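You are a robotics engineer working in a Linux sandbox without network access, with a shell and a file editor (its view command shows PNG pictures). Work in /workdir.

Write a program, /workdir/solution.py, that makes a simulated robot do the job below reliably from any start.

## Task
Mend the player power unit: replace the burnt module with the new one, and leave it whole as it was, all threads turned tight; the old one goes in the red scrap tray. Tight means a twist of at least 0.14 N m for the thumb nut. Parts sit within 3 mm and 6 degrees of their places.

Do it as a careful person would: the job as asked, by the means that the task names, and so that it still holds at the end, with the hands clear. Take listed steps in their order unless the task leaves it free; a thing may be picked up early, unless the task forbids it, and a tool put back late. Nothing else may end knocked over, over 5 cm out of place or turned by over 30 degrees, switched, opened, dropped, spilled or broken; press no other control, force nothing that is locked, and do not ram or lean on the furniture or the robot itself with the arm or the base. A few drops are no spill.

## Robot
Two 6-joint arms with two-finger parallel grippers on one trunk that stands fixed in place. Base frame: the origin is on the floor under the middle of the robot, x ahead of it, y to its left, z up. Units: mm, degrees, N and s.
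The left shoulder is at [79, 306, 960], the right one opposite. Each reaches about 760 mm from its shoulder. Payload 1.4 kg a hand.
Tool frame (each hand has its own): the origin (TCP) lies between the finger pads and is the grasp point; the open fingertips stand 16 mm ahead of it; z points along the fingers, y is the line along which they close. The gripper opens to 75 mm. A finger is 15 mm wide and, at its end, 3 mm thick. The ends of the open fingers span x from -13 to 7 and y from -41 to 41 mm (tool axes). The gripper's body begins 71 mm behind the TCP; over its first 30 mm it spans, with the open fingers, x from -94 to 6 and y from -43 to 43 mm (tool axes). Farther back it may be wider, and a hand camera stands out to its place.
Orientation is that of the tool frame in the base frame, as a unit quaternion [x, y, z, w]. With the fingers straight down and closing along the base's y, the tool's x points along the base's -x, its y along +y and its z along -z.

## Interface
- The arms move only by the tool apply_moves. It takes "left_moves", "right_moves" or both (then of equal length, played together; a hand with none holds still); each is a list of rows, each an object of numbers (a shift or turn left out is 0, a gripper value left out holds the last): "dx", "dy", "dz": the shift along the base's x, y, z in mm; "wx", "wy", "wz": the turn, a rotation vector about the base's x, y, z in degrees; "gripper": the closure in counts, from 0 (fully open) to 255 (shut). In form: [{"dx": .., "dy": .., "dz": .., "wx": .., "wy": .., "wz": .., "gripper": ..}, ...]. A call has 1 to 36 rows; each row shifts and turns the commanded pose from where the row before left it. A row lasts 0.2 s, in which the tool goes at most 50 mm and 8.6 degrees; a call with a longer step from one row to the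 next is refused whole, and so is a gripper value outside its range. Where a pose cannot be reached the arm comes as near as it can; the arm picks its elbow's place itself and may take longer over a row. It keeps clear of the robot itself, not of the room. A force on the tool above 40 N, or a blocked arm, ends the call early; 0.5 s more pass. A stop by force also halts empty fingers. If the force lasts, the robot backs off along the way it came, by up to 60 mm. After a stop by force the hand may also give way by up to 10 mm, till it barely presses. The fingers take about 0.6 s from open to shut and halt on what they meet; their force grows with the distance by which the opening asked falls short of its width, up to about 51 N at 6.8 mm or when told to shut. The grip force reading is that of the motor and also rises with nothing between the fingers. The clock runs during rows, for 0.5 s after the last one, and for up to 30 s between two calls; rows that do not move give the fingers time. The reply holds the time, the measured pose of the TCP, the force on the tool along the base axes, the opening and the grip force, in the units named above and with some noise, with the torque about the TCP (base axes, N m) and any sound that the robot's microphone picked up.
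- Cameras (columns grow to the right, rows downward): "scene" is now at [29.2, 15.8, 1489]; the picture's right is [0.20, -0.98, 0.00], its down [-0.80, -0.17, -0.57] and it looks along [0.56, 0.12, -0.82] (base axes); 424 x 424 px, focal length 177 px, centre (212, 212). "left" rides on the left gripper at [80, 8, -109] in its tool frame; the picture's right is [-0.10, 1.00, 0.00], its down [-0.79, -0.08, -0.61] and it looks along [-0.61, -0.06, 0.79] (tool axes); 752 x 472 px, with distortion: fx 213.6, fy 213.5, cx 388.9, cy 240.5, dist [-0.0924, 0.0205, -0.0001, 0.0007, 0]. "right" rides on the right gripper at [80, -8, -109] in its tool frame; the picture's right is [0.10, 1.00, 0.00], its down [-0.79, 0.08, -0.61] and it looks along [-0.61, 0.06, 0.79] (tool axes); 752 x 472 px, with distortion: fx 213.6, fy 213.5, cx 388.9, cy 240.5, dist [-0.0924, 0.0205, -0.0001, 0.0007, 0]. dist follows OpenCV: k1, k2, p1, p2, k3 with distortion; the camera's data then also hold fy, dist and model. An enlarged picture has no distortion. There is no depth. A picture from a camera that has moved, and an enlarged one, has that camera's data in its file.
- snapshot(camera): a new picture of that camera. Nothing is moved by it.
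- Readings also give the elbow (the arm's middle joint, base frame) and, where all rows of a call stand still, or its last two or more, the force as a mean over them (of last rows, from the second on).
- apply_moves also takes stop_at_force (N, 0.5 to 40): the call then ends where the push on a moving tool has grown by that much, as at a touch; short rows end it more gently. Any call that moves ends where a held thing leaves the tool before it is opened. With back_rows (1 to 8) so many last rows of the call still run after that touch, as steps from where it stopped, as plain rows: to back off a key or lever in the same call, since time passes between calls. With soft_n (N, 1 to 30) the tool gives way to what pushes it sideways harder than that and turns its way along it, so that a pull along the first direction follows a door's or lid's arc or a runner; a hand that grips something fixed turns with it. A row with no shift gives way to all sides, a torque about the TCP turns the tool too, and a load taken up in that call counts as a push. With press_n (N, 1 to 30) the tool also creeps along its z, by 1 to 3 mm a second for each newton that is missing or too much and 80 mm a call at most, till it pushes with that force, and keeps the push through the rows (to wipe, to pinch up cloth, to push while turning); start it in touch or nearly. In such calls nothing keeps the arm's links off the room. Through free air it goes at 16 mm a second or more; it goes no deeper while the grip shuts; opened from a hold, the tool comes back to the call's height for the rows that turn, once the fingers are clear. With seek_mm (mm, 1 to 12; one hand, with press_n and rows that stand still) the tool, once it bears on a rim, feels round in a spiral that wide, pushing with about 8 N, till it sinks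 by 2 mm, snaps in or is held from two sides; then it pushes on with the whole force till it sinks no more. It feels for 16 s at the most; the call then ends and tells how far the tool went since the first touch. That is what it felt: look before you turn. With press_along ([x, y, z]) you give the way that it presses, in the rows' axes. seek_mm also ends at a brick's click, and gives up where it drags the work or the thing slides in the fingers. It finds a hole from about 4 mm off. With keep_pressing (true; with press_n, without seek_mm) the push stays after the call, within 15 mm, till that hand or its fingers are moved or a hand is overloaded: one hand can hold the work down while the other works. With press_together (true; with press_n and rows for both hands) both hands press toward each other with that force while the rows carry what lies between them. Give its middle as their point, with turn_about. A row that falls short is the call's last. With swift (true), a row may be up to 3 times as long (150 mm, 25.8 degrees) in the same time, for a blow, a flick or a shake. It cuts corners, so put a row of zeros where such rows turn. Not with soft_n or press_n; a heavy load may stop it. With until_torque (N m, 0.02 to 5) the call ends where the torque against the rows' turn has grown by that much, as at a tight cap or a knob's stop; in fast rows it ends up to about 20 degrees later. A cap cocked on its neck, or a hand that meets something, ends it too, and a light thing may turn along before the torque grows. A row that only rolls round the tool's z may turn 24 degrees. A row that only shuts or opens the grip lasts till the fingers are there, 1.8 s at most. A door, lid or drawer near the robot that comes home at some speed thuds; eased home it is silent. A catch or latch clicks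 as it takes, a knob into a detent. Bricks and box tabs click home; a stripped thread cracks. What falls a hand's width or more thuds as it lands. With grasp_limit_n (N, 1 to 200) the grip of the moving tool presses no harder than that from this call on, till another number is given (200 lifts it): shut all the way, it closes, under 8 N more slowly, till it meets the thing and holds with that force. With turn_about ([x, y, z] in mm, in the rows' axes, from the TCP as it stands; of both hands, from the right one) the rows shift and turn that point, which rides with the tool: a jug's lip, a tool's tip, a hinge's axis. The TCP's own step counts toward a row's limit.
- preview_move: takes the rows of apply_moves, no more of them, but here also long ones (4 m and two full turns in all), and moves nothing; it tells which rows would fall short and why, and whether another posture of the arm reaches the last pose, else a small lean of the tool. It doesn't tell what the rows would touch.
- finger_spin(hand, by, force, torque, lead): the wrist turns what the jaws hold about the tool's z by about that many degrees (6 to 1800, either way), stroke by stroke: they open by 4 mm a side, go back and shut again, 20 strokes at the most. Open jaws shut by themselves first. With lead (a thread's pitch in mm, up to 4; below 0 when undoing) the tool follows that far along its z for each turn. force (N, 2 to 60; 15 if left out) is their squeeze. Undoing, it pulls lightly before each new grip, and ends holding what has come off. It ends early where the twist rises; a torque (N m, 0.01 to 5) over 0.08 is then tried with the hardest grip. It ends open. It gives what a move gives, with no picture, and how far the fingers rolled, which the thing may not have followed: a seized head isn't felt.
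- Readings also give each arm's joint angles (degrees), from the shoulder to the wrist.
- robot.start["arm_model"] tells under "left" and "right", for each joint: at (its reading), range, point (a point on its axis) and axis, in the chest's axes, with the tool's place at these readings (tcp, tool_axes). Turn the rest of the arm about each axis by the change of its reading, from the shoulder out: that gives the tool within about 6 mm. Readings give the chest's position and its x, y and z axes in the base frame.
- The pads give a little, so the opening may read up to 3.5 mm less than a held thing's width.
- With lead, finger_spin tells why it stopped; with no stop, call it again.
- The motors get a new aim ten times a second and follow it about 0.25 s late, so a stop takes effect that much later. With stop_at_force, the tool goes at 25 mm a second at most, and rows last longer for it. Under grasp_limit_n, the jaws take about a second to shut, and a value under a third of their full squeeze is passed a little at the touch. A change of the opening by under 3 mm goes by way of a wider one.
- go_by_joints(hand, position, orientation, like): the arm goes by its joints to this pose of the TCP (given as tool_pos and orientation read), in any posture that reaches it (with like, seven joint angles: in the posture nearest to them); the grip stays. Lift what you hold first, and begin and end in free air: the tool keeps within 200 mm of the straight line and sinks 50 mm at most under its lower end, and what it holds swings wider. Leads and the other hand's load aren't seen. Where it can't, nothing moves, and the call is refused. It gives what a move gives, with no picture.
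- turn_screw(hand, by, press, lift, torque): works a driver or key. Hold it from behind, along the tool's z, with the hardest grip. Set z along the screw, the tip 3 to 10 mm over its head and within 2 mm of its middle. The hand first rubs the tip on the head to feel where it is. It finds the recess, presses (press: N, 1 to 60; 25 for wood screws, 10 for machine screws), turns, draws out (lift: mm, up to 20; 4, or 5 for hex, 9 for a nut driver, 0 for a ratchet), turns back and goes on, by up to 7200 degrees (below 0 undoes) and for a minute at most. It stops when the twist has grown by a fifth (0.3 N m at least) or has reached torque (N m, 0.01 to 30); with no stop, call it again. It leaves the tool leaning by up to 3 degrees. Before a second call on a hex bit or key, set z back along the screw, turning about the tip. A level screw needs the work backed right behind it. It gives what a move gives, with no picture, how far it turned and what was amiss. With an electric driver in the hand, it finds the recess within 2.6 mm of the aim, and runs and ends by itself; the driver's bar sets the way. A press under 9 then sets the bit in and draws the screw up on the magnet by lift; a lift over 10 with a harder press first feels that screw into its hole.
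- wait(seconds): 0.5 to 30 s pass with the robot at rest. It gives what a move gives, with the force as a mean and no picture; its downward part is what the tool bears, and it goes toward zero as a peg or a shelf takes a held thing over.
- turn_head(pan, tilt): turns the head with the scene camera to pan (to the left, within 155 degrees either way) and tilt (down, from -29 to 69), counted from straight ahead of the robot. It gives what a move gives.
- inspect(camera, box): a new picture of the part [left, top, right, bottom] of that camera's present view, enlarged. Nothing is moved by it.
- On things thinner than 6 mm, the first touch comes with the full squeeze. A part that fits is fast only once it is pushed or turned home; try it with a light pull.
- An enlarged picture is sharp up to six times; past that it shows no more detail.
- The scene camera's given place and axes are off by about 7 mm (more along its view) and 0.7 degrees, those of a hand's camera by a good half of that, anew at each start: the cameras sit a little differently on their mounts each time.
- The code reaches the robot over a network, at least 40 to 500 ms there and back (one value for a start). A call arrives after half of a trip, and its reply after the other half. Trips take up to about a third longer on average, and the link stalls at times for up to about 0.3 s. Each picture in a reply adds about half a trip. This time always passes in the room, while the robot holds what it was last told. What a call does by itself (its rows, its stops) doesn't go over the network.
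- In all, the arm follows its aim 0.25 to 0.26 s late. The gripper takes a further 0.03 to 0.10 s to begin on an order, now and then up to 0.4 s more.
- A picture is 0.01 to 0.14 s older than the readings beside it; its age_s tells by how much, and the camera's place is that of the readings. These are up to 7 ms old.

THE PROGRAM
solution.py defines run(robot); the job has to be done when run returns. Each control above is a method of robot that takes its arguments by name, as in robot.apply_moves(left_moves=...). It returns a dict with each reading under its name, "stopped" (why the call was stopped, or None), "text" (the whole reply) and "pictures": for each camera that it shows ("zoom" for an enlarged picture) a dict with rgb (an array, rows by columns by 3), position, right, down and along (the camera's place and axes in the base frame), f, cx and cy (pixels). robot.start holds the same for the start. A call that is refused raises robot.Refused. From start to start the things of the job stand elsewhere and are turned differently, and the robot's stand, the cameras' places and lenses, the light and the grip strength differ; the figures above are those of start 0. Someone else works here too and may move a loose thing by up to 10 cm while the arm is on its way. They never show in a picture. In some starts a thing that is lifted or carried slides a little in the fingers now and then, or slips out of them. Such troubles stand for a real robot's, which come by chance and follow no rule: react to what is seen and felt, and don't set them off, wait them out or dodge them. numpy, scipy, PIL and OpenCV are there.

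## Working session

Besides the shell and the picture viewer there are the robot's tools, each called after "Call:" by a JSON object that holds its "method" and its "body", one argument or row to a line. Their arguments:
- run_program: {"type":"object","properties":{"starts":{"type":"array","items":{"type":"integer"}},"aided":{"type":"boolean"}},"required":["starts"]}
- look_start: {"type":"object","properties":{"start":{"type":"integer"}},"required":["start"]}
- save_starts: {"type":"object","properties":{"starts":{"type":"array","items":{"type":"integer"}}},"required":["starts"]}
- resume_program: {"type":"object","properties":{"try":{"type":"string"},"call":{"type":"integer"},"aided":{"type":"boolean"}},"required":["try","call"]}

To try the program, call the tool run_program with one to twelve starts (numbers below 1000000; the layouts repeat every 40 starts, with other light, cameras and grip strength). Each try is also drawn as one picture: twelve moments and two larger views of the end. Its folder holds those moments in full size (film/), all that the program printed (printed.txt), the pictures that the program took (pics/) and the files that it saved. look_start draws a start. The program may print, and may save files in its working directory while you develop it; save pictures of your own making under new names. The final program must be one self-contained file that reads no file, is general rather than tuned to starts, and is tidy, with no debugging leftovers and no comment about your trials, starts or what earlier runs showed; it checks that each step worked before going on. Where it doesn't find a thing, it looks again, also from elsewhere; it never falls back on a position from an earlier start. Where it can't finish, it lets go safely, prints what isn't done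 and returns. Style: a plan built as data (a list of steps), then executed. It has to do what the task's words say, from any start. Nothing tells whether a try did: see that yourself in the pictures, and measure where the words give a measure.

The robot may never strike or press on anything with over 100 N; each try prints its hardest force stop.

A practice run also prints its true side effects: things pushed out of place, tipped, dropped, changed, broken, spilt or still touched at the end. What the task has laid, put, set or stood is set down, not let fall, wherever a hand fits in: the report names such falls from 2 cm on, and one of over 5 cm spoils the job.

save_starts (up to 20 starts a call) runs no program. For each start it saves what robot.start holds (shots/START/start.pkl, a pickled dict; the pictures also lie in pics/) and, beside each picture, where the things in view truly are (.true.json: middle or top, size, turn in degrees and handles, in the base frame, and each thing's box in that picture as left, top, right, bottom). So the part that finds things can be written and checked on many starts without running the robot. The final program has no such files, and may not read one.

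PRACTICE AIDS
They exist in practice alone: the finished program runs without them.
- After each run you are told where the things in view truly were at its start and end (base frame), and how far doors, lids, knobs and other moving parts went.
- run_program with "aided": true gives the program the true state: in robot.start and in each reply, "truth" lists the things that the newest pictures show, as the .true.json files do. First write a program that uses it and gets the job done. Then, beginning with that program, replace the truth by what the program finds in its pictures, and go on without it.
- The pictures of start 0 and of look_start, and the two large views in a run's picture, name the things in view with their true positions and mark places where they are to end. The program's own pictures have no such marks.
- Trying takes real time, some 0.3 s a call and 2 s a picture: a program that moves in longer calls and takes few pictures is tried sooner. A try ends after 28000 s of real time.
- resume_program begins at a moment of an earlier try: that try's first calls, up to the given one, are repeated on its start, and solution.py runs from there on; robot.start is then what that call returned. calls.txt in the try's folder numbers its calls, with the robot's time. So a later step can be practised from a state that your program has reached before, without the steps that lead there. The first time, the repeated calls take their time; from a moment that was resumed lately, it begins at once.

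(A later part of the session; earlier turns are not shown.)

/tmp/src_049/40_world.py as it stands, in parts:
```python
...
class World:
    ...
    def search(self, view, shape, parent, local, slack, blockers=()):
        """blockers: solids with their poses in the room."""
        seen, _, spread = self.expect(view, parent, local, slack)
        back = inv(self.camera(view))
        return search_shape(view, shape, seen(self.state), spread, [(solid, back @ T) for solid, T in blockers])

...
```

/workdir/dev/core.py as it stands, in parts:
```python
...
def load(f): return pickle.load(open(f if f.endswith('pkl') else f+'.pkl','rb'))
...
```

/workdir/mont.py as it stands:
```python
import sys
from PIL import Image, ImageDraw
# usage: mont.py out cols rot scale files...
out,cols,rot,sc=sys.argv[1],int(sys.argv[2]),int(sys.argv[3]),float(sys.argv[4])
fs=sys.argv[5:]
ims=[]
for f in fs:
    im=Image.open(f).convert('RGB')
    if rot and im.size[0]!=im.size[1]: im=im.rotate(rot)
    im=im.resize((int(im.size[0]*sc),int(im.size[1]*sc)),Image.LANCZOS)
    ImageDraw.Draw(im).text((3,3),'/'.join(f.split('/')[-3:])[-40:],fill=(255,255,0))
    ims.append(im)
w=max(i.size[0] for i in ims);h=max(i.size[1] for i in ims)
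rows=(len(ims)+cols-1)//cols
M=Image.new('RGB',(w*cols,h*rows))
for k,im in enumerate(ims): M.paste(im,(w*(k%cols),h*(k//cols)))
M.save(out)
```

Call:
{"method": "run_program", "body": {
  "starts": [2026,2022,2024,2027,2028,2030,2031,2035,2037,2039],
  "aided": true
}}

```text
start 2026: the program ran to its end; ended at 1341 s after 742 calls; force stops 0; side effects: none; picture: runs/051_start2026/film.png
truly, at the start (base frame, mm): power unit case middle [476.0, 95.0, 780.0], turned -58.0 degrees; vented cover middle [476.0, 95.0, 793.0], turned -58.0 degrees; new module middle [564.0, -66.0, 757.0], turned 102.0 degrees; thumb nut middle [435.0, 161.0, 809.0], turned -58.0 degrees; thumb nut middle [518.0, 29.0, 809.0], turned -58.0 degrees; red scrap tray top [446.0, -108.0, 754.0], turned 15.0 degrees; scrap tray middle [446.0, -108.0, 760.0], turned 15.0 degrees; parts pad middle [565.0, -155.0, 754.0], turned -90.0 degrees
truly, at the end (base frame, mm): power unit case middle [476.0, 93.0, 780.0], turned -59.0 degrees; heat sink middle [461.0, 107.0, 781.0], turned -59.0 degrees; vented cover middle [477.0, 93.0, 793.0], turned -59.0 degrees; new module middle [461.0, 107.0, 771.0], turned -59.0 degrees; heat sink clamp middle [461.0, 107.0, 789.0], turned -59.0 degrees; thumb nut middle [436.0, 160.0, 809.0], turned 35.0 degrees; thumb nut middle [517.0, 26.0, 809.0], turned 157.0 degrees; burnt module middle [449.0, -112.0, 761.0], turned -48.0 degrees; red scrap tray top [446.0, -108.0, 754.0], turned 15.0 degrees; power unit leaflet middle [474.0, -442.0, 883.0], turned -95.0 degrees; scrap tray middle [446.0, -108.0, 760.0], turned 15.0 degrees
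truly, parts that move: meter dial turns from 0 (shut) to 180 (open) degrees: 90 at the start, 90 to 90 on the way, 90 at the end; tweezers leg turns from 0 (shut) to 4 (open) degrees: -0 at the start, -0 to -0 on the way, -0 at the end; pump release button slides from 0 (shut) to 2 (open) mm: -0 at the start, -0 to -0 on the way, -0 at the end; pump plunger slides from 0 (shut) to 36 (open) mm: -0 at the start, -0 to -0 on the way, -0 at the end; narrow ribbon cable turns from -12 (shut) to 80 (open) degrees: 2 at the start, 2 to 2 on the way, 2 at the end; wide ribbon cable turns from -12 (shut) to 80 (open) degrees: -0 at the start, -0 to -0 on the way, -0 at the end
unscrew left nut: the left nut does not show on its stud
fit new module: the new module does not show where it lay
reached step 16 1341.0 #742

start 2022: the program ran to its end; ended at 1158 s after 688 calls; force stops 0; side effects: none; picture: runs/051_start2022/film.png
truly, at the start (base frame, mm): power unit case middle [476.0, 56.0, 780.0], turned -44.0 degrees; heat sink middle [458.0, 65.0, 781.0], turned -44.0 degrees; vented cover middle [476.0, 56.0, 793.0], turned -44.0 degrees; new module middle [513.0, -88.0, 757.0], turned 160.0 degrees; thumb nut middle [420.0, 110.0, 809.0], turned -44.0 degrees; red scrap tray top [440.0, -175.0, 754.0], turned -90.0 degrees; scrap tray middle [440.0, -175.0, 760.0], turned -90.0 degrees; parts pad middle [565.0, -155.0, 754.0], turned -90.0 degrees; power unit leaflet middle [482.0, -468.0, 883.0], turned -89.0 degrees
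truly, at the end (base frame, mm): power unit case middle [477.0, 61.0, 780.0], turned -44.0 degrees; heat sink middle [458.0, 70.0, 781.0], turned -44.0 degrees; vented cover middle [476.0, 62.0, 793.0], turned -44.0 degrees; new module middle [458.0, 70.0, 771.0], turned -44.0 degrees; heat sink clamp middle [458.0, 70.0, 789.0], turned -44.0 degrees; thumb nut middle [420.0, 115.0, 809.0], turned -23.0 degrees; thumb nut middle [533.0, 7.0, 809.0], turned -56.0 degrees; burnt module middle [442.0, -176.0, 761.0], turned -52.0 degrees; red scrap tray top [440.0, -175.0, 754.0], turned -90.0 degrees; power unit leaflet middle [482.0, -468.0, 883.0], turned -89.0 degrees; scrap tray middle [440.0, -175.0, 760.0], turned -90.0 degrees
truly, parts that move: narrow ribbon cable turns from -12 (shut) to 80 (open) degrees: 2 at the start, 2 to 2 on the way, 2 at the end; meter dial turns from 0 (shut) to 180 (open) degrees: 90 at the start, 90 to 90 on the way, 90 at the end; pump release button slides from 0 (shut) to 2 (open) mm: -0 at the start, -0 to -0 on the way, -0 at the end; pump plunger slides from 0 (shut) to 36 (open) mm: -0 at the start, -0 to -0 on the way, -0 at the end; wide ribbon cable turns from -12 (shut) to 80 (open) degrees: -0 at the start, -0 to -0 on the way, -0 at the end; tweezers leg turns from 0 (shut) to 4 (open) degrees: -0 at the start, -0 to -0 on the way, -0 at the end
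reached step 16 1157.8 #688

start 2024: the program ran to its end; ended at 1227 s after 706 calls; force stops 0; side effects: none; picture: runs/051_start2024/film.png
truly, at the start (base frame, mm): power unit case middle [458.0, 148.0, 780.0], turned -90.0 degrees; heat sink middle [452.0, 168.0, 781.0], turned -90.0 degrees; vented cover middle [458.0, 148.0, 793.0], turned -90.0 degrees; new module middle [443.0, 12.0, 757.0], turned -66.0 degrees; thumb nut middle [458.0, 226.0, 809.0], turned -90.0 degrees; thumb nut middle [458.0, 70.0, 809.0], turned -90.0 degrees; red scrap tray top [440.0, -125.0, 754.0], turned -90.0 degrees; scrap tray middle [440.0, -125.0, 760.0], turned -90.0 degrees; parts pad middle [565.0, -105.0, 754.0], turned -90.0 degrees; power unit leaflet middle [469.0, -407.0, 883.0], turned -89.0 degrees
truly, at the end (base frame, mm): power unit case middle [453.0, 157.0, 780.0], turned -89.0 degrees; heat sink middle [447.0, 176.0, 781.0], turned -89.0 degrees; vented cover middle [454.0, 157.0, 793.0], turned -89.0 degrees; new module middle [447.0, 176.0, 771.0], turned -89.0 degrees; heat sink clamp middle [447.0, 176.0, 789.0], turned -89.0 degrees; thumb nut middle [452.0, 234.0, 809.0], turned 111.0 degrees; thumb nut middle [455.0, 79.0, 809.0], turned -101.0 degrees; burnt module middle [445.0, -128.0, 761.0], turned -48.0 degrees; red scrap tray top [440.0, -125.0, 754.0], turned -90.0 degrees; power unit leaflet middle [469.0, -408.0, 883.0], turned -89.0 degrees; scrap tray middle [440.0, -125.0, 760.0], turned -90.0 degrees
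truly, parts that move: meter dial turns from 0 (shut) to 180 (open) degrees: 90 at the start, 90 to 90 on the way, 90 at the end; tweezers leg turns from 0 (shut) to 4 (open) degrees: -0 at the start, -0 to -0 on the way, -0 at the end; pump release button slides from 0 (shut) to 2 (open) mm: -0 at the start, -0 to -0 on the way, -0 at the end; pump plunger slides from 0 (shut) to 36 (open) mm: -0 at the start, -0 to -0 on the way, -0 at the end; narrow ribbon cable turns from -12 (shut) to 80 (open) degrees: 2 at the start, 2 to 2 on the way, 2 at the end; wide ribbon cable turns from -12 (shut) to 80 (open) degrees: -0 at the start, -0 to -0 on the way, -0 at the end
reached step 16 1227.1 #706

start 2027: the program ran to its end; ended at 1350 s after 720 calls; force stops 0; side effects: none; picture: runs/051_start2027/film.png
truly, at the start (base frame, mm): power unit case middle [451.0, 294.0, 780.0], turned -70.0 degrees; vented cover middle [451.0, 294.0, 793.0], turned -70.0 degrees; new module middle [464.0, 141.0, 757.0], turned 73.0 degrees; thumb nut middle [424.0, 367.0, 809.0], turned -70.0 degrees; red scrap tray top [397.0, -35.0, 754.0], turned 7.0 degrees; scrap tray middle [397.0, -35.0, 760.0], turned 7.0 degrees; parts pad middle [515.0, -55.0, 754.0], turned -90.0 degrees; power unit leaflet middle [420.0, -326.0, 883.0], turned -92.0 degrees; soldering iron middle [668.0, -155.0, 789.0], turned 0.0 degrees
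truly, at the end (base frame, mm): power unit case middle [443.0, 293.0, 780.0], turned -70.0 degrees; heat sink middle [430.0, 309.0, 781.0], turned -69.0 degrees; vented cover middle [443.0, 293.0, 793.0], turned -70.0 degrees; new module middle [430.0, 309.0, 771.0], turned -69.0 degrees; heat sink clamp middle [430.0, 309.0, 789.0], turned -71.0 degrees; thumb nut middle [416.0, 366.0, 809.0], turned -172.0 degrees; thumb nut middle [470.0, 219.0, 809.0], turned -81.0 degrees; burnt module middle [401.0, -39.0, 761.0], turned -24.0 degrees; red scrap tray top [398.0, -36.0, 754.0], turned 7.0 degrees; power unit leaflet middle [420.0, -326.0, 883.0], turned -92.0 degrees; scrap tray middle [398.0, -36.0, 760.0], turned 7.0 degrees
truly, parts that move: tweezers leg turns from 0 (shut) to 4 (open) degrees: -0 at the start, -0 to -0 on the way, -0 at the end; meter dial turns from 0 (shut) to 180 (open) degrees: 90 at the start, 90 to 90 on the way, 90 at the end; pump release button slides from 0 (shut) to 2 (open) mm: -0 at the start, -0 to -0 on the way, -0 at the end; pump plunger slides from 0 (shut) to 36 (open) mm: -0 at the start, -0 to -0 on the way, -0 at the end; narrow ribbon cable turns from -12 (shut) to 80 (open) degrees: 2 at the start, 2 to 2 on the way, 2 at the end; wide ribbon cable turns from -12 (shut) to 80 (open) degrees: -0 at the start, -0 to -0 on the way, -0 at the end
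reached step 16 1350.2 #720

start 2028: the program ran to its end; ended at 1224 s after 718 calls; force stops 0; side effects: none; picture: runs/051_start2028/film.png
truly, at the start (base frame, mm): power unit case middle [429.0, 250.0, 780.0], turned -68.0 degrees; heat sink middle [416.0, 266.0, 781.0], turned -68.0 degrees; vented cover middle [429.0, 250.0, 793.0], turned -68.0 degrees; new module middle [505.0, 30.0, 757.0], turned -93.0 degrees; thumb nut middle [400.0, 322.0, 809.0], turned -68.0 degrees; thumb nut middle [458.0, 178.0, 809.0], turned -68.0 degrees; red scrap tray top [399.0, -91.0, 754.0], turned 25.0 degrees; scrap tray middle [399.0, -91.0, 760.0], turned 25.0 degrees; parts pad middle [515.0, -105.0, 754.0], turned -90.0 degrees; power unit leaflet middle [418.0, -390.0, 883.0], turned -91.0 degrees
truly, at the end (base frame, mm): power unit case middle [423.0, 249.0, 780.0], turned -66.0 degrees; heat sink middle [410.0, 265.0, 781.0], turned -66.0 degrees; vented cover middle [424.0, 250.0, 793.0], turned -66.0 degrees; new module middle [410.0, 265.0, 771.0], turned -67.0 degrees; heat sink clamp middle [410.0, 265.0, 789.0], turned -66.0 degrees; thumb nut middle [392.0, 321.0, 809.0], turned -75.0 degrees; thumb nut middle [455.0, 178.0, 809.0], turned -63.0 degrees; burnt module middle [405.0, -95.0, 761.0], turned -49.0 degrees; red scrap tray top [399.0, -91.0, 754.0], turned 25.0 degrees; power unit leaflet middle [418.0, -390.0, 883.0], turned -91.0 degrees; scrap tray middle [399.0, -91.0, 760.0], turned 25.0 degrees
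truly, parts that move: tweezers leg turns from 0 (shut) to 4 (open) degrees: -0 at the start, -0 to -0 on the way, -0 at the end; meter dial turns from 0 (shut) to 180 (open) degrees: 90 at the start, 90 to 90 on the way, 90 at the end; pump release button slides from 0 (shut) to 2 (open) mm: -0 at the start, -0 to -0 on the way, -0 at the end; pump plunger slides from 0 (shut) to 36 (open) mm: -0 at the start, -0 to -0 on the way, -0 at the end; narrow ribbon cable turns from -12 (shut) to 80 (open) degrees: 2 at the start, 2 to 2 on the way, 2 at the end; wide ribbon cable turns from -12 (shut) to 80 (open) degrees: -0 at the start, -0 to -0 on the way, -0 at the end
reached step 16 1224.1 #718

start 2030: the program ran to its end; ended at 1388 s after 675 calls; force stops 0; side effects: none; picture: runs/051_start2030/film.png
truly, at the start (base frame, mm): power unit case middle [495.0, 26.0, 780.0], turned -98.0 degrees; heat sink middle [492.0, 46.0, 781.0], turned -98.0 degrees; vented cover middle [495.0, 26.0, 793.0], turned -98.0 degrees; new module middle [395.0, -140.0, 757.0], turned -173.0 degrees; thumb nut middle [506.0, 103.0, 809.0], turned -98.0 degrees; thumb nut middle [484.0, -51.0, 809.0], turned -98.0 degrees; red scrap tray top [440.0, -225.0, 754.0], turned -90.0 degrees; scrap tray middle [440.0, -225.0, 760.0], turned -90.0 degrees; parts pad middle [565.0, -205.0, 754.0], turned -90.0 degrees
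truly, at the end (base frame, mm): power unit case middle [491.0, 27.0, 780.0], turned -99.0 degrees; heat sink middle [488.0, 47.0, 781.0], turned -99.0 degrees; vented cover middle [491.0, 26.0, 793.0], turned -99.0 degrees; new module middle [488.0, 47.0, 771.0], turned -98.0 degrees; heat sink clamp middle [488.0, 47.0, 789.0], turned -98.0 degrees; thumb nut middle [502.0, 104.0, 809.0], turned 129.0 degrees; thumb nut middle [479.0, -50.0, 809.0], turned 143.0 degrees; burnt module middle [442.0, -230.0, 761.0], turned -55.0 degrees; red scrap tray top [441.0, -227.0, 754.0], turned -90.0 degrees; scrap tray middle [441.0, -227.0, 760.0], turned -90.0 degrees; power unit leaflet middle [476.0, -523.0, 883.0], turned -91.0 degrees
truly, parts that move: narrow ribbon cable turns from -12 (shut) to 80 (open) degrees: 2 at the start, 2 to 2 on the way, 2 at the end; pump release button slides from 0 (shut) to 2 (open) mm: -0 at the start, -0 to -0 on the way, -0 at the end; wide ribbon cable turns from -12 (shut) to 80 (open) degrees: -0 at the start, -0 to -0 on the way, -0 at the end; tweezers leg turns from 0 (shut) to 4 (open) degrees: -0 at the start, -0 to -0 on the way, -0 at the end
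take_off cover: the cover has moved in the fingers
reached step 16 1388.2 #675

start 2031: the program ran to its end; ended at 1116 s after 619 calls; force stops 0; side effects: none; picture: runs/051_start2031/film.png
truly, at the start (base frame, mm): power unit case middle [372.0, 48.0, 780.0], turned -61.0 degrees; heat sink middle [357.0, 63.0, 781.0], turned -61.0 degrees; vented cover middle [372.0, 48.0, 793.0], turned -61.0 degrees; new module middle [479.0, -88.0, 757.0], turned -95.0 degrees; thumb nut middle [334.0, 117.0, 809.0], turned -61.0 degrees; thumb nut middle [410.0, -20.0, 809.0], turned -61.0 degrees; red scrap tray top [340.0, -175.0, 754.0], turned -90.0 degrees; scrap tray middle [340.0, -175.0, 760.0], turned -90.0 degrees; parts pad middle [465.0, -155.0, 754.0], turned -90.0 degrees; soldering iron middle [618.0, -255.0, 789.0], turned 0.0 degrees; power unit leaflet middle [360.0, -459.0, 883.0], turned -88.0 degrees; player front panel middle [672.0, 72.0, 789.0], turned -5.0 degrees
truly, at the end (base frame, mm): power unit case middle [366.0, 52.0, 780.0], turned -59.0 degrees; heat sink middle [351.0, 66.0, 781.0], turned -59.0 degrees; vented cover middle [367.0, 51.0, 793.0], turned -60.0 degrees; new module middle [351.0, 66.0, 771.0], turned -59.0 degrees; heat sink clamp middle [351.0, 66.0, 789.0], turned -59.0 degrees; thumb nut middle [327.0, 119.0, 809.0], turned -35.0 degrees; thumb nut middle [406.0, -15.0, 809.0], turned -88.0 degrees; burnt module middle [343.0, -177.0, 761.0], turned -60.0 degrees; red scrap tray top [340.0, -175.0, 754.0], turned -90.0 degrees; power unit leaflet middle [360.0, -459.0, 883.0], turned -88.0 degrees; scrap tray middle [340.0, -175.0, 760.0], turned -90.0 degrees; parts pad middle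 [465.0, -155.0, 754.0], turned -90.0 degrees; solder reel middle [586.0, -328.0, 761.0], turned 0.0 degrees; soldering iron middle [618.0, -255.0, 789.0], turned 0.0 degrees
truly, parts that move: meter dial turns from 0 (shut) to 180 (open) degrees: 90 at the start, 90 to 90 on the way, 90 at the end; pump release button slides from 0 (shut) to 2 (open) mm: -0 at the start, -0 to -0 on the way, -0 at the end; pump plunger slides from 0 (shut) to 36 (open) mm: -0 at the start, -0 to -0 on the way, -0 at the end; narrow ribbon cable turns from -12 (shut) to 80 (open) degrees: 2 at the start, 2 to 2 on the way, 2 at the end; wide ribbon cable turns from -12 (shut) to 80 (open) degrees: -0 at the start, -0 to -0 on the way, -0 at the end; tweezers leg turns from 0 (shut) to 4 (open) degrees: -0 at the start, -0 to -0 on the way, -0 at the end
fit cover: the left arm stopped in row 1 (left hand): the held thing left the tool; the commanded pose is now the measured one
reached step 16 1115.7 #619

start 2035: the program ran to its end; ended at 1179 s after 664 calls; force stops 0; side effects: none; picture: runs/051_start2035/film.png
truly, at the start (base frame, mm): power unit case middle [427.0, 232.0, 780.0], turned -73.0 degrees; heat sink middle [416.0, 249.0, 781.0], turned -73.0 degrees; vented cover middle [427.0, 232.0, 793.0], turned -73.0 degrees; new module middle [383.0, -119.0, 757.0], turned -68.0 degrees; thumb nut middle [405.0, 307.0, 809.0], turned -73.0 degrees; thumb nut middle [449.0, 157.0, 809.0], turned -73.0 degrees; red scrap tray top [393.0, 41.0, 754.0], turned 122.0 degrees; scrap tray middle [393.0, 41.0, 760.0], turned 122.0 degrees; parts pad middle [515.0, -55.0, 754.0], turned -90.0 degrees; power unit leaflet middle [415.0, -371.0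, 883.0], turned -90.0 degrees; soldering iron middle [668.0, -155.0, 789.0], turned 0.0 degrees
truly, at the end (base frame, mm): power unit case middle [419.0, 232.0, 780.0], turned -74.0 degrees; heat sink middle [408.0, 249.0, 781.0], turned -74.0 degrees; vented cover middle [419.0, 232.0, 793.0], turned -74.0 degrees; new module middle [407.0, 249.0, 771.0], turned -74.0 degrees; heat sink clamp middle [407.0, 249.0, 789.0], turned -74.0 degrees; thumb nut middle [397.0, 307.0, 809.0], turned -51.0 degrees; thumb nut middle [440.0, 157.0, 809.0], turned -90.0 degrees; burnt module middle [394.0, 39.0, 761.0], turned -37.0 degrees; red scrap tray top [394.0, 40.0, 754.0], turned 122.0 degrees; power unit leaflet middle [417.0, -370.0, 883.0], turned -91.0 degrees
truly, parts that move: tweezers leg turns from 0 (shut) to 4 (open) degrees: -0 at the start, -0 to -0 on the way, -0 at the end; meter dial turns from 0 (shut) to 180 (open) degrees: 90 at the start, 90 to 90 on the way, 90 at the end; pump release button slides from 0 (shut) to 2 (open) mm: -0 at the start, -0 to -0 on the way, -0 at the end; pump plunger slides from 0 (shut) to 36 (open) mm: -0 at the start, -0 to -0 on the way, -0 at the end; narrow ribbon cable turns from -12 (shut) to 80 (open) degrees: 2 at the start, 2 to 2 on the way, 2 at the end; wide ribbon cable turns from -12 (shut) to 80 (open) degrees: -0 at the start, -0 to -0 on the way, -0 at the end; top grey drawer unit drawer slides from 0 (shut) to 455 (open) mm: 0 at the start, 0 to 0 on the way, 0 at the end
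reached step 16 1179.2 #664

start 2037: the program ran to its end; ended at 1187 s after 620 calls; force stops 0; side effects: none; picture: runs/051_start2037/film.png
truly, at the start (base frame, mm): power unit case middle [485.0, 203.0, 780.0], turned -107.0 degrees; heat sink middle [485.0, 223.0, 781.0], turned -107.0 degrees; vented cover middle [485.0, 203.0, 793.0], turned -107.0 degrees; new module middle [538.0, -157.0, 757.0], turned -3.0 degrees; thumb nut middle [508.0, 277.0, 809.0], turned -107.0 degrees; thumb nut middle [462.0, 128.0, 809.0], turned -107.0 degrees; red scrap tray top [562.0, -42.0, 754.0], turned -119.0 degrees; scrap tray middle [562.0, -42.0, 760.0], turned -119.0 degrees; parts pad middle [615.0, -155.0, 754.0], turned -90.0 degrees
truly, at the end (base frame, mm): power unit case middle [487.0, 196.0, 780.0], turned -109.0 degrees; heat sink middle [488.0, 217.0, 781.0], turned -109.0 degrees; vented cover middle [487.0, 195.0, 793.0], turned -109.0 degrees; new module middle [488.0, 217.0, 771.0], turned -109.0 degrees; heat sink clamp middle [488.0, 217.0, 789.0], turned -109.0 degrees; thumb nut middle [512.0, 270.0, 809.0], turned 113.0 degrees; thumb nut middle [462.0, 122.0, 809.0], turned -118.0 degrees; burnt module middle [567.0, -45.0, 761.0], turned -35.0 degrees; red scrap tray top [563.0, -43.0, 754.0], turned -120.0 degrees; power unit leaflet middle [527.0, -457.0, 883.0], turned -91.0 degrees
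truly, parts that move: tweezers leg turns from 0 (shut) to 4 (open) degrees: -0 at the start, -0 to -0 on the way, -0 at the end; narrow ribbon cable turns from -12 (shut) to 80 (open) degrees: 2 at the start, 2 to 2 on the way, 2 at the end; pump release button slides from 0 (shut) to 2 (open) mm: -0 at the start, -0 to -0 on the way, -0 at the end; pump plunger slides from 0 (shut) to 36 (open) mm: -0 at the start, -0 to -0 on the way, -0 at the end; wide ribbon cable turns from -12 (shut) to 80 (open) degrees: -0 at the start, -0 to -0 on the way, -0 at the end
fit clamp: the clamp does not show where it lay
reached step 16 1186.7 #620

start 2039: the program ran to its end; ended at 1564 s after 782 calls; force stops 0; side effects: none; picture: runs/051_start2039/film.png
truly, at the start (base frame, mm): power unit case middle [405.0, 164.0, 780.0], turned -117.0 degrees; heat sink middle [409.0, 185.0, 781.0], turned -117.0 degrees; vented cover middle [405.0, 164.0, 793.0], turned -117.0 degrees; new module middle [454.0, 29.0, 757.0], turned -44.0 degrees; thumb nut middle [440.0, 234.0, 809.0], turned -117.0 degrees; thumb nut middle [370.0, 94.0, 809.0], turned -117.0 degrees; red scrap tray top [390.0, -75.0, 754.0], turned -90.0 degrees; scrap tray middle [390.0, -75.0, 760.0], turned -90.0 degrees; parts pad middle [515.0, -55.0, 754.0], turned -90.0 degrees; power unit leaflet middle [439.0, -375.0, 883.0], turned -90.0 degrees; soldering iron middle [668.0, -155.0, 789.0], turned 0.0 degrees
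truly, at the end (base frame, mm): power unit case middle [406.0, 170.0, 780.0], turned -116.0 degrees; heat sink middle [409.0, 190.0, 781.0], turned -116.0 degrees; vented cover middle [406.0, 169.0, 793.0], turned -117.0 degrees; new module middle [410.0, 191.0, 771.0], turned -116.0 degrees; heat sink clamp middle [410.0, 191.0, 789.0], turned -116.0 degrees; thumb nut middle [441.0, 240.0, 809.0], turned 138.0 degrees; thumb nut middle [372.0, 100.0, 809.0], turned 164.0 degrees; burnt module middle [394.0, -77.0, 761.0], turned -50.0 degrees; red scrap tray top [390.0, -75.0, 754.0], turned -90.0 degrees; power unit leaflet middle [439.0, -375.0, 883.0], turned -90.0 degrees; scrap tray middle [390.0, -75.0, 760.0], turned -90.0 degrees
truly, parts that move: meter dial turns from 0 (shut) to 180 (open) degrees: 90 at the start, 90 to 90 on the way, 90 at the end; pump release button slides from 0 (shut) to 2 (open) mm: -0 at the start, -0 to -0 on the way, -0 at the end; pump plunger slides from 0 (shut) to 36 (open) mm: -0 at the start, -0 to -0 on the way, -0 at the end; tweezers leg turns from 0 (shut) to 4 (open) degrees: -0 at the start, -0 to -0 on the way, -0 at the end; narrow ribbon cable turns from -12 (shut) to 80 (open) degrees: 2 at the start, 2 to 2 on the way, 2 at the end
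fit clamp: the clamp does not show where it lay
fit clamp: the heat sink does not lie flat on its seat
fit clamp: the clamp does not show where it lay
reached step 16 1563.5 #782
```

```bash
cd /workdir; for s in 2026; do grep -n -B14 -A12 '!!!!!' runs/051_start$s/log.txt | head -30 | cut -c1-200; done; echo; grep -n -B5 -A6 '!!!!!' runs/051_start2039/log.txt | cut -c1-200;  grep -n -B4 -A5 '!!!!!' runs/051_start2037/log.txt | cut -c1-200
```

```text
72-148.0 #63 l settle<turn_nut U [-77.3  -0.4  65.7] F [-1.0, 0.5, 0.1] op 31.7   
73-153.3 #64 l turn_nut<unscrew U [-77.   -0.   65.8] F [1.3, 0.4, 0.0] op 31.3   
74-153.3 #65 v023_cover l sc 0.80 n 235 d [-0.   0.2  0.1] [ 0.1 -0.  -0.1] 0.6s
75-153.3 #66 v024_leftnut l sc 1.00 n 66 d [ 0.3  0.1 -0.2] [ 0.1  0.1 -0. ] 0.1s
76-      off left nut see_nut [0.15 0.01 4.7 ] tilt 0.1 [([77.0, 0.0, 59.0], 0, 0.0)]
77-155.6 #67 l settle<turn_nut U [-77.8   0.   65.3] F [1.5, 0.2, -0.4] op 31.3   
78-160.8 #68 l turn_nut<unscrew U [-79.2   0.3  65.4] F [0.3, 0.0, -1.0] op 31.8   
79-161.8 #69 l settle<turn_nut U [-77.8   0.6  64.8] F [-0.1, -0.4, 0.6] op 31.8   
80-167.1 #70 l turn_nut<unscrew U [-77.1   1.4  68.3] F [0.0, -0.5, -0.2] op 31.2   
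81-168.2 #71 l settle<turn_nut U [-76.8   0.8  67.4] F [-0.9, 0.6, 0.0] op 31.2   
82-173.5 #72 l turn_nut<unscrew U [-78.7  -1.4  67.2] F [0.8, 0.6, -0.4] op 31.2   
83-173.5 #73 v025_cover l sc 0.79 n 243 d [-0.1  0.2 -0.3] [ 0.  -0.  -0.1] 0.9s
84-173.5 #74 v026_leftnut l sc 0.00 n 66 d [0. 0. 0.] [ 0. -0.  0.] 0.2s
85-173.5 #75 v027_leftnut l sc 0.05 n 66 d [0.8 0.  6.3] [ 0.   0.4 -0. ] 0.6s
86:!!!!! unscrew left nut: the left nut does not show on its stud
87-177.2 #76 l withdraw<recover U [-79.1  -2.4 102. ] F [-1.7, -0.2, -0.2] op 31.2   
88-183.9 #77 l travel<go_over U [-75.1   3.9 139.9] F [-0.5, 0.0, -1.2] op 50.3   
89-183.9 #78 v028_find_leftnut l ['0.64 [410. 362. 759.] y149 t90'] 1.6s
90-187.8 #79 l travel<go_over U [-131.2  -41.6  103. ] F [1.2, 0.5, 0.4] op 50.3   
91-187.8 #80 v029_find_leftnut l ['0.93 [404. 362. 762.] y53 t38'] 3.1s
92-187.8 #81 v030_leftnut l sc 0.99 n 68 d [-0.1 -0.3 -0.4] [1.2 0.5 0.1] 4.1s
93-187.8 #81 v031_leftnut l sc 0.62 n 94 d [0.1 0.4 0.4] [ 0.4 -0.7 -0.2] 3.9s
94-      off left nut on_seat [-53.41 -52.02 -44.75] tilt 39.4 [([77.0, 0.0, 59.0], 0, 0.0)]
95-===== 3 ('unscrew', 'right nut') 187.8 #81 07:11:53 cpu 60
96-199.6 #82 l travel<close_in U [76.  -3.7 91.2] F [0.4, 0.0, 0.2] op 35.1   
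97-199.6 #83 v032_cover l sc 1.00 n 483 d [ 1.7  3.4 -0.3] [ 0.2 -0.4  0.2] 0.8s
98-201.7 #84 l settle<close_in U [77.6 -1.4 72.2] F [-1.5, 1.0, -0.2] op 35.1   
--
299-585.8 #266 r travel<set_down U [171.6  19.9  35.7] F [0.9, -0.4, 0.9] op 31.1   
300-585.8 #267 v096_newmodule r sc 0.76 n 90 d [-0.4 -0.2 -0.4] [ 0.5 -0.1  0.2] 0.8s

377-      off heat sink on_seat [ 0.04 -0.01 -0.83] tilt 0.4 [([-21.0, -6.0, 31.0], 0)]
378-696.5 #335 v116_case l sc 0.90 n 364 d [ 0.1 -0.  -0. ] [ 0.  0. -0.] 0.3s
379-===== 10 ('fit', 'clamp') 696.5 #335 07:30:02 cpu 190
380-706.0 #336 l travel<close_in U [-95.6  83.1  50.2] F [-0.4, 1.3, 0.1] op 24.8   
381-706.0 #337 v117_clamp l sc 0.48 n 121 d [-0.5 -1.1  0.2] [ 0.1  0.1 -0.4] 4.3s
382:!!!!! fit clamp: the clamp does not show where it lay
383-709.8 #338 l withdraw<recover U [-95.2  84.   83.3] F [-0.7, 0.7, 0.2] op 24.8   
384-713.8 #339 l travel<go_over U [-97.8  82.7 141.4] F [1.4, -0.2, -0.6] op 50.0   
385-713.8 #340 v118_find_clamp l ['0.86 [500. 310. 756.] y82 t0', '0.55 [360. 191. 759.] y-83 t40', '0.45 [409. 259. 794.] y85 t180'] 39.0s
386-713.8 #341 v119_find_clamp l ['0.89 [500. 310. 756.] y-99 t0', '0.45 [428. 312. 776.] y-6 t17', '0.41 [442. 203. 756.] y84 t0', '0.31 [409. 252. 788.] y90 t0'] 15.7s
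387-713.8 #342 v120_clamp l sc 0.95 n 98 d [-0.4 -0.3  0.7] [-0.9  0.9 -0.3] 8.2s
388-      off clamp on_seat [-77.43  91.8  -29.82] tilt 1.2 [([-95.0, 88.0, 9.0], 0)]
--
434-815.0 #379 l travel<offer U [-20.3  -7.6  79.6] F [0.7, 0.0, -0.1] op 10.3   
435-815.0 #380 v130_case l sc 0.94 n 306 d [-0.2  0.2  0.2] [0.  0.  0.1] 0.2s
436-815.0 #381 v131_clamp l sc 0.92 n 61 d [0.1 0.3 0.1] [-0.3  0.1 -0.2] 0.5s
437-815.0 #382 v132_heatsink l sc 0.97 n 111 d [-2.5  0.5  0.3] [ 1.1 -5.4  0.6] 1.5s
438-      off heat sink on_seat [-2.31  0.39  0.25] tilt 5.5 [([-24.0, -5.0, 32.0], 6)]
439:!!!!! fit clamp: the heat sink does not lie flat on its seat
440-820.2 #383 l withdraw<recover U [-19.   -8.7 114.1] F [-0.3, 0.8, -1.7] op 10.3   
441-825.1 #384 l travel<set_down U [-96.8  87.1  35.9] F [1.4, 0.2, 0.8] op 10.3   
442-825.1 #385 v133_clamp l sc 0.60 n 57 d [-0.5 -0.3 -0.9] [ 0.3 -0.3  0.1] 0.5s
443-825.1 #386 v134_clamp l sc 0.78 n 27 d [10.   0.9  3.1] [ 1.8 30.6  2.3] 2.1s
444-828.7 #387 l sink<set_down U [-95.8  85.8  27.6] F [0.9, 1.0, 0.4] op 10.3   
445-829.9 #388 l sink<set_down U [-97.2  85.5  20.9] F [-0.9, -0.9, 0.1] op 10.3   
--
500-949.4 #440 v152_heatsink l sc 0.98 n 201 d [-0.7  0.5 -1.9] [0.6 0.5 0.6] 1.9s
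501-      off heat sink on_seat [ 0.17 -0.02 -0.44] tilt 0.4 [([-19.0, -7.0, 31.0], 0)]
502-949.4 #441 v153_case l sc 0.89 n 380 d [-0.1  0.1  0.1] [ 0. -0.  0.] 0.1s
503-957.0 #442 l travel<close_in U [-94.5  87.9  52.4] F [0.9, -0.1, 0.1] op 25.0   
504-957.0 #443 v154_clamp l sc 0.00 n 120 d [ 0. -0.  0.] [0. 0. 0.] 1.6s
505:!!!!! fit clamp: the clamp does not show where it lay
506-960.4 #444 l withdraw<recover U [-94.8  85.5  86.5] F [-0.9, -0.6, -0.6] op 25.0   
507-964.4 #445 l travel<go_over U [-93.8  64.1 100.3] F [2.5, 0.6, 0.0] op 50.1   
508-964.4 #446 v155_find_clamp l ['0.48 [407. 243. 788.] y-91 t0', '0.37 [535. 465. 756.] y102 t180', '0.36 [288. 312. 756.] y88 t33', '0.34 [393. 473. 759.] y127 t156'] 22.4s
509-988.6 #447 l travel<stand_back U [-192.6 -181.5  227.2] F [1.3, 0.1, 0.4] op 50.1   
510-988.6 #451 v156_find_clamp s ['0.99 [545. 333. 756.] y77 t0', '0.74 [704. 590. 753.] y-44 t116', '0.68 [392. 238. 784.] y-102 t180', '0.53 [377. 138. 778.] y174 t0'] 19.4s
511-1011.5 #452 l travel<go_over U [-127.7  126.9  137.9] F [-3.4, -0.2, -0.3] op 50.1   
372-673.1 #325 v124_case l sc 0.90 n 363 d [-0.2 -0.   0.1] [ 0. -0.  0.] 0.1s
373-===== 10 ('fit', 'clamp') 673.1 #325 07:28:39 cpu 193
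374-680.4 #326 l travel<close_in U [-199.2   91.4   52.2] F [-2.3, -0.1, 0.9] op 24.6   
375-680.4 #327 v125_clamp l sc 0.21 n 99 d [ -0.7 -18.9  -5.8] [-1.2  0.7  2.1] 6.6s
376:!!!!! fit clamp: the clamp does not show where it lay
377-684.8 #328 l withdraw<recover U [-198.4   92.4   84.4] F [3.0, 0.3, -0.1] op 24.6   
378-687.0 #329 l travel<go_over U [-198.8   92.8   99.5] F [1.5, 0.2, 0.0] op 50.0   
379-687.0 #330 v126_find_clamp l ['0.98 [510. 420. 756.] y155 t0', '0.50 [423. 301. 772.] y-95 t18', '0.48 [474. 315. 758.] y180 t28', '0.42 [447. 315. 760.] y-10 t63'] 30.3s
380-706.2 #331 l travel<go_over U [-200.4   43.8   95.8] F [-0.1, 0.0, 0.0] op 50.0   
381-706.2 #332 v127_find_clamp l ['1.00 [509. 418. 756.] y-26 t0', '0.53 [510. 494. 786.] y81 t164', '0.48 [446. 317. 763.] y178 t142'] 14.5s
```

```bash
cd /workdir; sed -n 388,436p runs/051_start2039/log.txt | cut -c1-170; sed -n 445,452p runs/051_start2039/log.txt | cut -c1-170; cd runs/051_start2039; python3 ../../mont.py ../../v.png 3 0 0.6 v117_clamp.jpg v120_clamp.jpg v133_clamp.jpg v134_clamp.jpg v132_heatsink.jpg v154_clamp.jpg; python3 - <<'E'
import sys; sys.path.insert(0,'/workdir/dev')
from core import *
last=None
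for f in sorted(glob.glob('v1[1-6]*.pkl')):
    d=load(f); t=[(x['name'][-5:],x['centre'],x.get('tilt'),x['yaw']) for x in d['truth'] or [] if x['name'] in('heat sink','heat sink clamp','power unit case')]
    if t!=last: print(f[:14],*['%s %s t%s y%s'%(a,np.int32(b),c,int(e)) for a,b,c,e in t])
    last=t
E
```

```text
      off clamp on_seat [-77.43  91.8  -29.82] tilt 1.2 [([-95.0, 88.0, 9.0], 0)]
755.8 #343 l travel<close_in U [-96.5  86.9  49.3] F [-3.1, -1.0, 0.5] op 24.9   
755.8 #344 v121_clamp l sc 1.00 n 118 d [-2.1  0.1  1. ] [0.  1.4 0.1] 4.1s
759.2 #345 l settle<close_in U [-97.3  85.4  29.1] F [-0.6, -0.9, 0.2] op 24.9   
759.2 #346 v122_clamp l sc 1.00 n 117 d [-0.3 -0.3  0.8] [-0.   1.4 -0. ] 1.1s
762.0 #347 l settle<close_in U [-97.4  85.8  17.4] F [-1.5, -0.5, 2.1] op 24.9   
763.2 #348 l grip<shut_on U [-98.2  83.4  16. ] F [-1.7, 0.3, 0.1] op 10.3   
764.4 #349 l shift<pick U [-97.7  82.9  31.4] F [0.7, -0.5, -0.4] op 10.3   
764.4 #350 v123_clamp l sc 1.00 n 63 d [ 0.4  0.5 -0.8] [-0.5 -0.1 -0.1] 0.5s
764.4 #351 v124_clamp l sc 1.00 n 59 d [ 0.2  0.1 -0.2] [ 0.2 -0.2  0.1] 0.2s
770.3 #352 l travel<offer U [-21.9  -7.3  80.5] F [0.3, 0.1, 0.4] op 10.3   
770.3 #353 v125_case l sc 0.93 n 306 d [ 2.5 -0.3 -0.8] [-0.1 -0.3 -0.2] 2.0s
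770.3 #354 v126_clamp l sc 0.95 n 58 d [ 0.2 -0.1 -0. ] [ 0.  -0.3 -0.1] 1.4s
770.3 #355 v127_heatsink l sc 0.99 n 100 d [-0.1  0.2 -0.7] [0.7 0.  0.7] 1.0s
      off heat sink on_seat [-0.12  0.23 -0.64] tilt 0.7 [([-21.0, -6.0, 31.0], 0)]
776.7 #356 l settle<offer U [-21.3  -5.7  63.3] F [0.0, 0.0, 0.2] op 10.3   
776.7 #357 v128_case l sc 0.95 n 294 d [ 0.3 -0.3 -0.2] [ 0.  -0.  -0.1] 0.4s
776.7 #358 v129_clamp l sc 0.94 n 54 d [ 0.4 -0.4 -0.3] [ 0.2 -0.1  0.1] 2.3s
780.1 #359 l settle<feel_in U [-21.7  -6.5  57.1] F [0.1, -0.2, -0.3] op 10.3   
781.1 #360 l settle<feel_in U [-20.4  -7.5  56.2] F [-1.2, -0.6, 0.3] op 10.3   
782.1 #361 l settle<feel_in U [-21.   -6.7  56.6] F [-0.7, 0.2, -0.1] op 10.3   
783.2 #362 l sink<lower U [-21.5  -5.6  55. ] F [-0.1, 1.2, 3.1] op 10.3   
784.4 #363 l sink<lower U [-22.   -5.5  53.9] F [-1.7, -0.6, 3.8] op 10.3   
      off clamp lower [-1.18  0.68  7.11] tilt 0.5 [([-20.0, -5.0, 46.0], 1)]
      off clamp rub [-1.18  0.68  7.11] tilt 0.5 [([-20.0, -5.0, 46.0], 1)]
785.8 #364 l push<rub U [-22.   -5.6  54.3] F [0.0, -0.1, 3.0] op 10.3 lead -2.9  
792.3 #365 l rub<feel_in U [-21.8  -4.4  55.2] F [0.6, 0.3, 2.2] op 10.3 lead -2.9  
793.7 #366 l sink<lower U [-22.   -4.5  54.6] F [0.7, 1.1, 6.0] op 10.3   
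      off clamp lower [-1.1   1.61  7.82] tilt 0.3 [([-19.0, -4.0, 46.0], 1)]
      off clamp feel_in [-1.1   1.61  7.82] tilt 0.3 [([-19.0, -4.0, 46.0], 1)]
794.9 #367 l settle<feel_in U [-21.   -5.4  55.7] F [-0.6, -0.4, -0.4] op 10.3   
795.9 #368 l settle<feel_in U [-20.1  -5.8  57.3] F [1.0, -1.0, 0.0] op 10.3   
796.8 #369 l settle<feel_in U [-20.2  -5.4  57.2] F [-0.3, 0.1, -0.8] op 10.3   
797.8 #370 l settle<feel_in U [-20.   -5.3  56.9] F [0.4, -0.3, 0.6] op 10.3   
798.8 #371 l settle<feel_in U [-20.3  -6.1  56.5] F [0.3, -0.7, 0.3] op 10.3   
800.0 #372 l sink<lower U [-20.6  -6.2  55.2] F [-2.3, 1.0, 2.7] op 10.3   
801.2 #373 l sink<lower U [-20.2  -6.   54.9] F [-0.8, 0.3, 5.6] op 10.3   
      off clamp lower [0.78 0.14 8.05] tilt 0.2 [([-18.0, -5.0, 46.0], 1)]
      off clamp rub [0.78 0.14 8.05] tilt 0.2 [([-18.0, -5.0, 46.0], 1)]
802.5 #374 l push<rub U [-20.6  -6.2  55.2] F [-0.2, -0.1, 1.6] op 10.3 lead -2.9  
809.0 #375 l rub<feel_in U [-22.6  -6.5  54.9] F [-0.2, 0.1, 0.5] op 10.3 lead -2.9  
810.2 #376 l sink<lower U [-22.2  -5.9  53.8] F [0.5, 0.5, 5.0] op 10.3   
      off clamp lower [-1.32  0.3   7.03] tilt 0.4 [([-21.0, -5.0, 45.0], 1)]
      off clamp feel_in [-1.32  0.3   7.03] tilt 0.4 [([-21.0, -5.0, 45.0], 1)]
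811.7 #377 l push<withdraw U [-22.9  -5.2  55. ] F [1.1, -0.3, 0.5] op 10.3   
813.1 #378 l withdraw<mate U [-22.6  -4.3  89.7] F [1.3, -1.1, -0.1] op 10.3   
815.0 #379 l travel<offer U [-20.3  -7.6  79.6] F [0.7, 0.0, -0.1] op 10.3   
815.0 #380 v130_case l sc 0.94 n 306 d [-0.2  0.2  0.2] [0.  0.  0.1] 0.2s
815.0 #381 v131_clamp l sc 0.92 n 61 d [0.1 0.3 0.1] [-0.3  0.1 -0.2] 0.5s
829.9 #388 l sink<set_down U [-97.2  85.5  20.9] F [-0.9, -0.9, 0.1] op 10.3   
831.1 #389 l sink<set_down U [-95.9  86.1  17.5] F [0.5, -0.6, 3.4] op 10.3   
832.5 #390 l sink<set_down U [-96.7  86.   16.6] F [-0.8, 0.7, 6.4] op 10.3   
833.9 #391 l push<set_down U [-96.6  86.   17.2] F [0.2, 0.4, 1.8] op 10.3 lead -1.4  
835.0 #392 l grip<let_go U [-96.8  83.9  15.5] F [0.0, 0.3, 0.3] op 25.2 lead -2.0  
836.6 #393 l shift<let_go U [-96.8  82.7  50.3] F [0.3, 0.0, -0.6] op 25.2   
836.6 #394 v135_clamp l sc 0.51 n 120 d [-1.   0.2  0.1] [ 0.4 -0.1  0.3] 2.8s
843.9 #395 l travel<go_over U [-99.3  85.4 138.7] F [-2.9, 0.0, -0.5] op 49.9   
v110_case.pkl  case [405 223 780] t0 y-95  sink [403 244 816] t0 y-95 clamp [501 310 759] t0 y81
v111_heatsink.  case [405 223 780] t0 y-95  sink [403 244 816] t0 y-95
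v112_case.pkl  case [405 223 780] t0 y-95  sink [402 246 797] t2 y-94 clamp [501 310 759] t0 y81
v113_heatsink.  case [405 223 780] t0 y-95  sink [402 246 797] t2 y-94
v114_case.pkl  case [405 223 780] t0 y-95  sink [401 244 781] t0 y-95 clamp [501 310 759] t0 y81
v115_heatsink.  case [405 223 780] t0 y-95  sink [401 244 781] t0 y-95
v116_case.pkl  case [405 223 780] t0 y-95  sink [401 244 781] t0 y-95 clamp [501 310 759] t0 y81
v123_clamp.pkl  case [405 223 780] t0 y-95  sink [401 244 781] t0 y-95 clamp [499 310 774] t0 y81
v125_case.pkl  case [405 223 780] t0 y-95  sink [401 244 781] t0 y-95 clamp [401 246 823] t1 y85
v126_clamp.pkl  case [405 223 780] t0 y-95  sink [401 244 781] t0 y-95 clamp [401 246 822] t1 y85
v128_case.pkl  case [405 223 780] t0 y-95  sink [401 244 781] t0 y-95 clamp [402 243 805] t1 y85
v130_case.pkl  case [405 223 780] t0 y-95  sink [402 247 782] t6 y-95 clamp [400 242 821] t1 y85
v133_clamp.pkl  case [405 223 780] t0 y-95  sink [402 247 782] t6 y-95 clamp [504 308 778] t1 y-99
v135_clamp.pkl  case [405 223 780] t0 y-95  sink [402 247 782] t6 y-95 clamp [502 308 759] t0 y-99
v139_fingers.p  case [405 223 780] t0 y-95  sink [402 247 782] t6 y-95
v140_case.pkl  case [405 223 780] t0 y-95  sink [402 247 782] t6 y-95 clamp [502 308 759] t0 y-99
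v142_case.pkl  case [406 223 780] t0 y-95  sink [402 247 782] t6 y-95 clamp [502 308 759] t0 y-99
v143_heatsink.  case [406 223 780] t0 y-95  sink [402 247 782] t6 y-95
v144_case.pkl  case [406 223 780] t0 y-95  sink [402 247 782] t6 y-95 clamp [502 308 759] t0 y-99
v145_heatsink.  case [406 223 780] t0 y-95  sink [403 247 808] t6 y-94
v147_case.pkl  case [406 223 780] t0 y-95  sink [401 247 815] t0 y-94 clamp [502 308 759] t0 y-99
v148_heatsink.  case [406 223 780] t0 y-95  sink [401 247 815] t0 y-94
v149_case.pkl  case [406 223 780] t0 y-95  sink [403 244 796] t1 y-95 clamp [502 308 759] t0 y-99
v150_heatsink.  case [406 223 780] t0 y-95  sink [403 244 796] t1 y-95
v151_case.pkl  case [406 223 780] t0 y-95  sink [401 243 781] t0 y-95 clamp [502 308 759] t0 y-99
v152_heatsink.  case [406 223 780] t0 y-95  sink [401 243 781] t0 y-95
v153_case.pkl  case [406 223 780] t0 y-95  sink [401 243 781] t0 y-95 clamp [502 308 759] t0 y-99
v154_clamp.pkl  case [406 223 780] t0 y-95  sink [401 243 781] t0 y-95 clamp [546 335 759] t0 y-102
v161_clamp.pkl  case [406 223 780] t0 y-95  sink [401 243 781] t0 y-95 clamp [544 334 770] t0 y-101
v163_case.pkl  case [406 223 780] t0 y-95  sink [401 243 781] t0 y-95 clamp [404 244 825] t1 y-95
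v166_case.pkl  case [406 223 780] t0 y-95  sink [401 243 781] t0 y-95 clamp [402 242 804] t0 y-95
v167_clamp.pkl  case [406 223 780] t0 y-95  sink [401 243 781] t0 y-95 clamp [401 242 804] t0 y-95
v168_case.pkl  case [406 223 780] t0 y-95  sink [401 243 781] t0 y-95 clamp [402 244 789] t0 y-95
```

View /workdir/v.png

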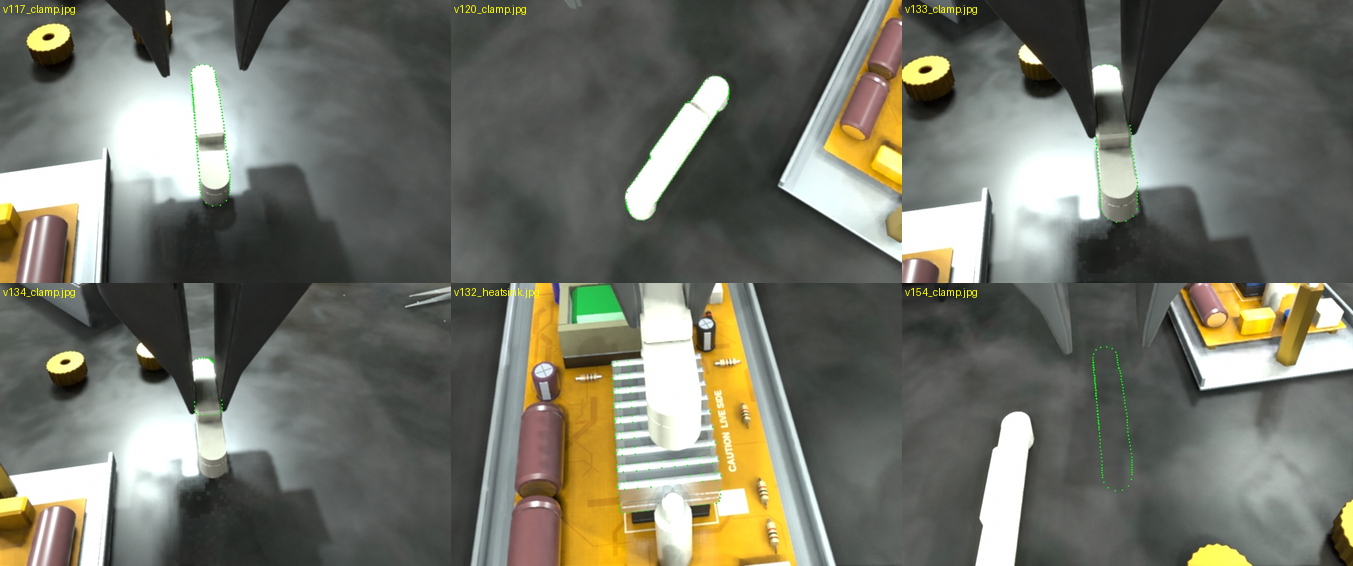

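```bash
cd /workdir; python3 - <<'E'
import re,glob,numpy as np,collections
rows=[]; fe=collections.Counter(); offers=collections.defaultdict(list)
for f in glob.glob('runs/04[678]_*/log.txt')+glob.glob('runs/051_*/log.txt'):
    L=open(f).read().split('\n'); h=None; k=0; prev=None; cur=None; n=collections.Counter()
    for l in L:
        m=re.search(r'off (\w+) nut see_nut \[(.*?)\]',l)
        if m: h=float(m.group(2).split()[2]); k=0
        m=re.search(r'(settle<turn_nut|turn_nut<unscrew) U \[(.*?)\]',l)
        if m:
            p=np.array(m.group(2).split(),float)
            if m.group(1).startswith('settle'): prev=p
            else:
                k+=1
                if h is not None and h>3.8: rows.append((p[2]-prev[2],np.hypot(abs(p[0])-78,p[1]),prev[2]-66))
        m=re.search(r'off (.*) feel_in',l)
        if m: n[m.group(1)]+=1
    for a,b in n.items(): offers[a].append(b)
r=np.array(rows); print(len(r)); print(np.percentile(r,(1,10,50,90,99,100),axis=0).round(1).T)
for a,b in offers.items(): print(a,sorted(collections.Counter(b).items()))
E
```

```text
207
[[-2.4 -1.2  0.1  1.3  2.6  3.5]
 [ 0.1  0.4  1.1  2.1  3.   3.2]
 [-2.1 -1.2 -0.4  0.9  2.   2. ]]
new module [(1, 29), (2, 1), (5, 1)]
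heat sink [(1, 29), (2, 2)]
clamp [(1, 30), (3, 1)]
cover [(1, 30)]
right nut [(1, 30)]
left nut [(1, 28), (3, 2)]
```

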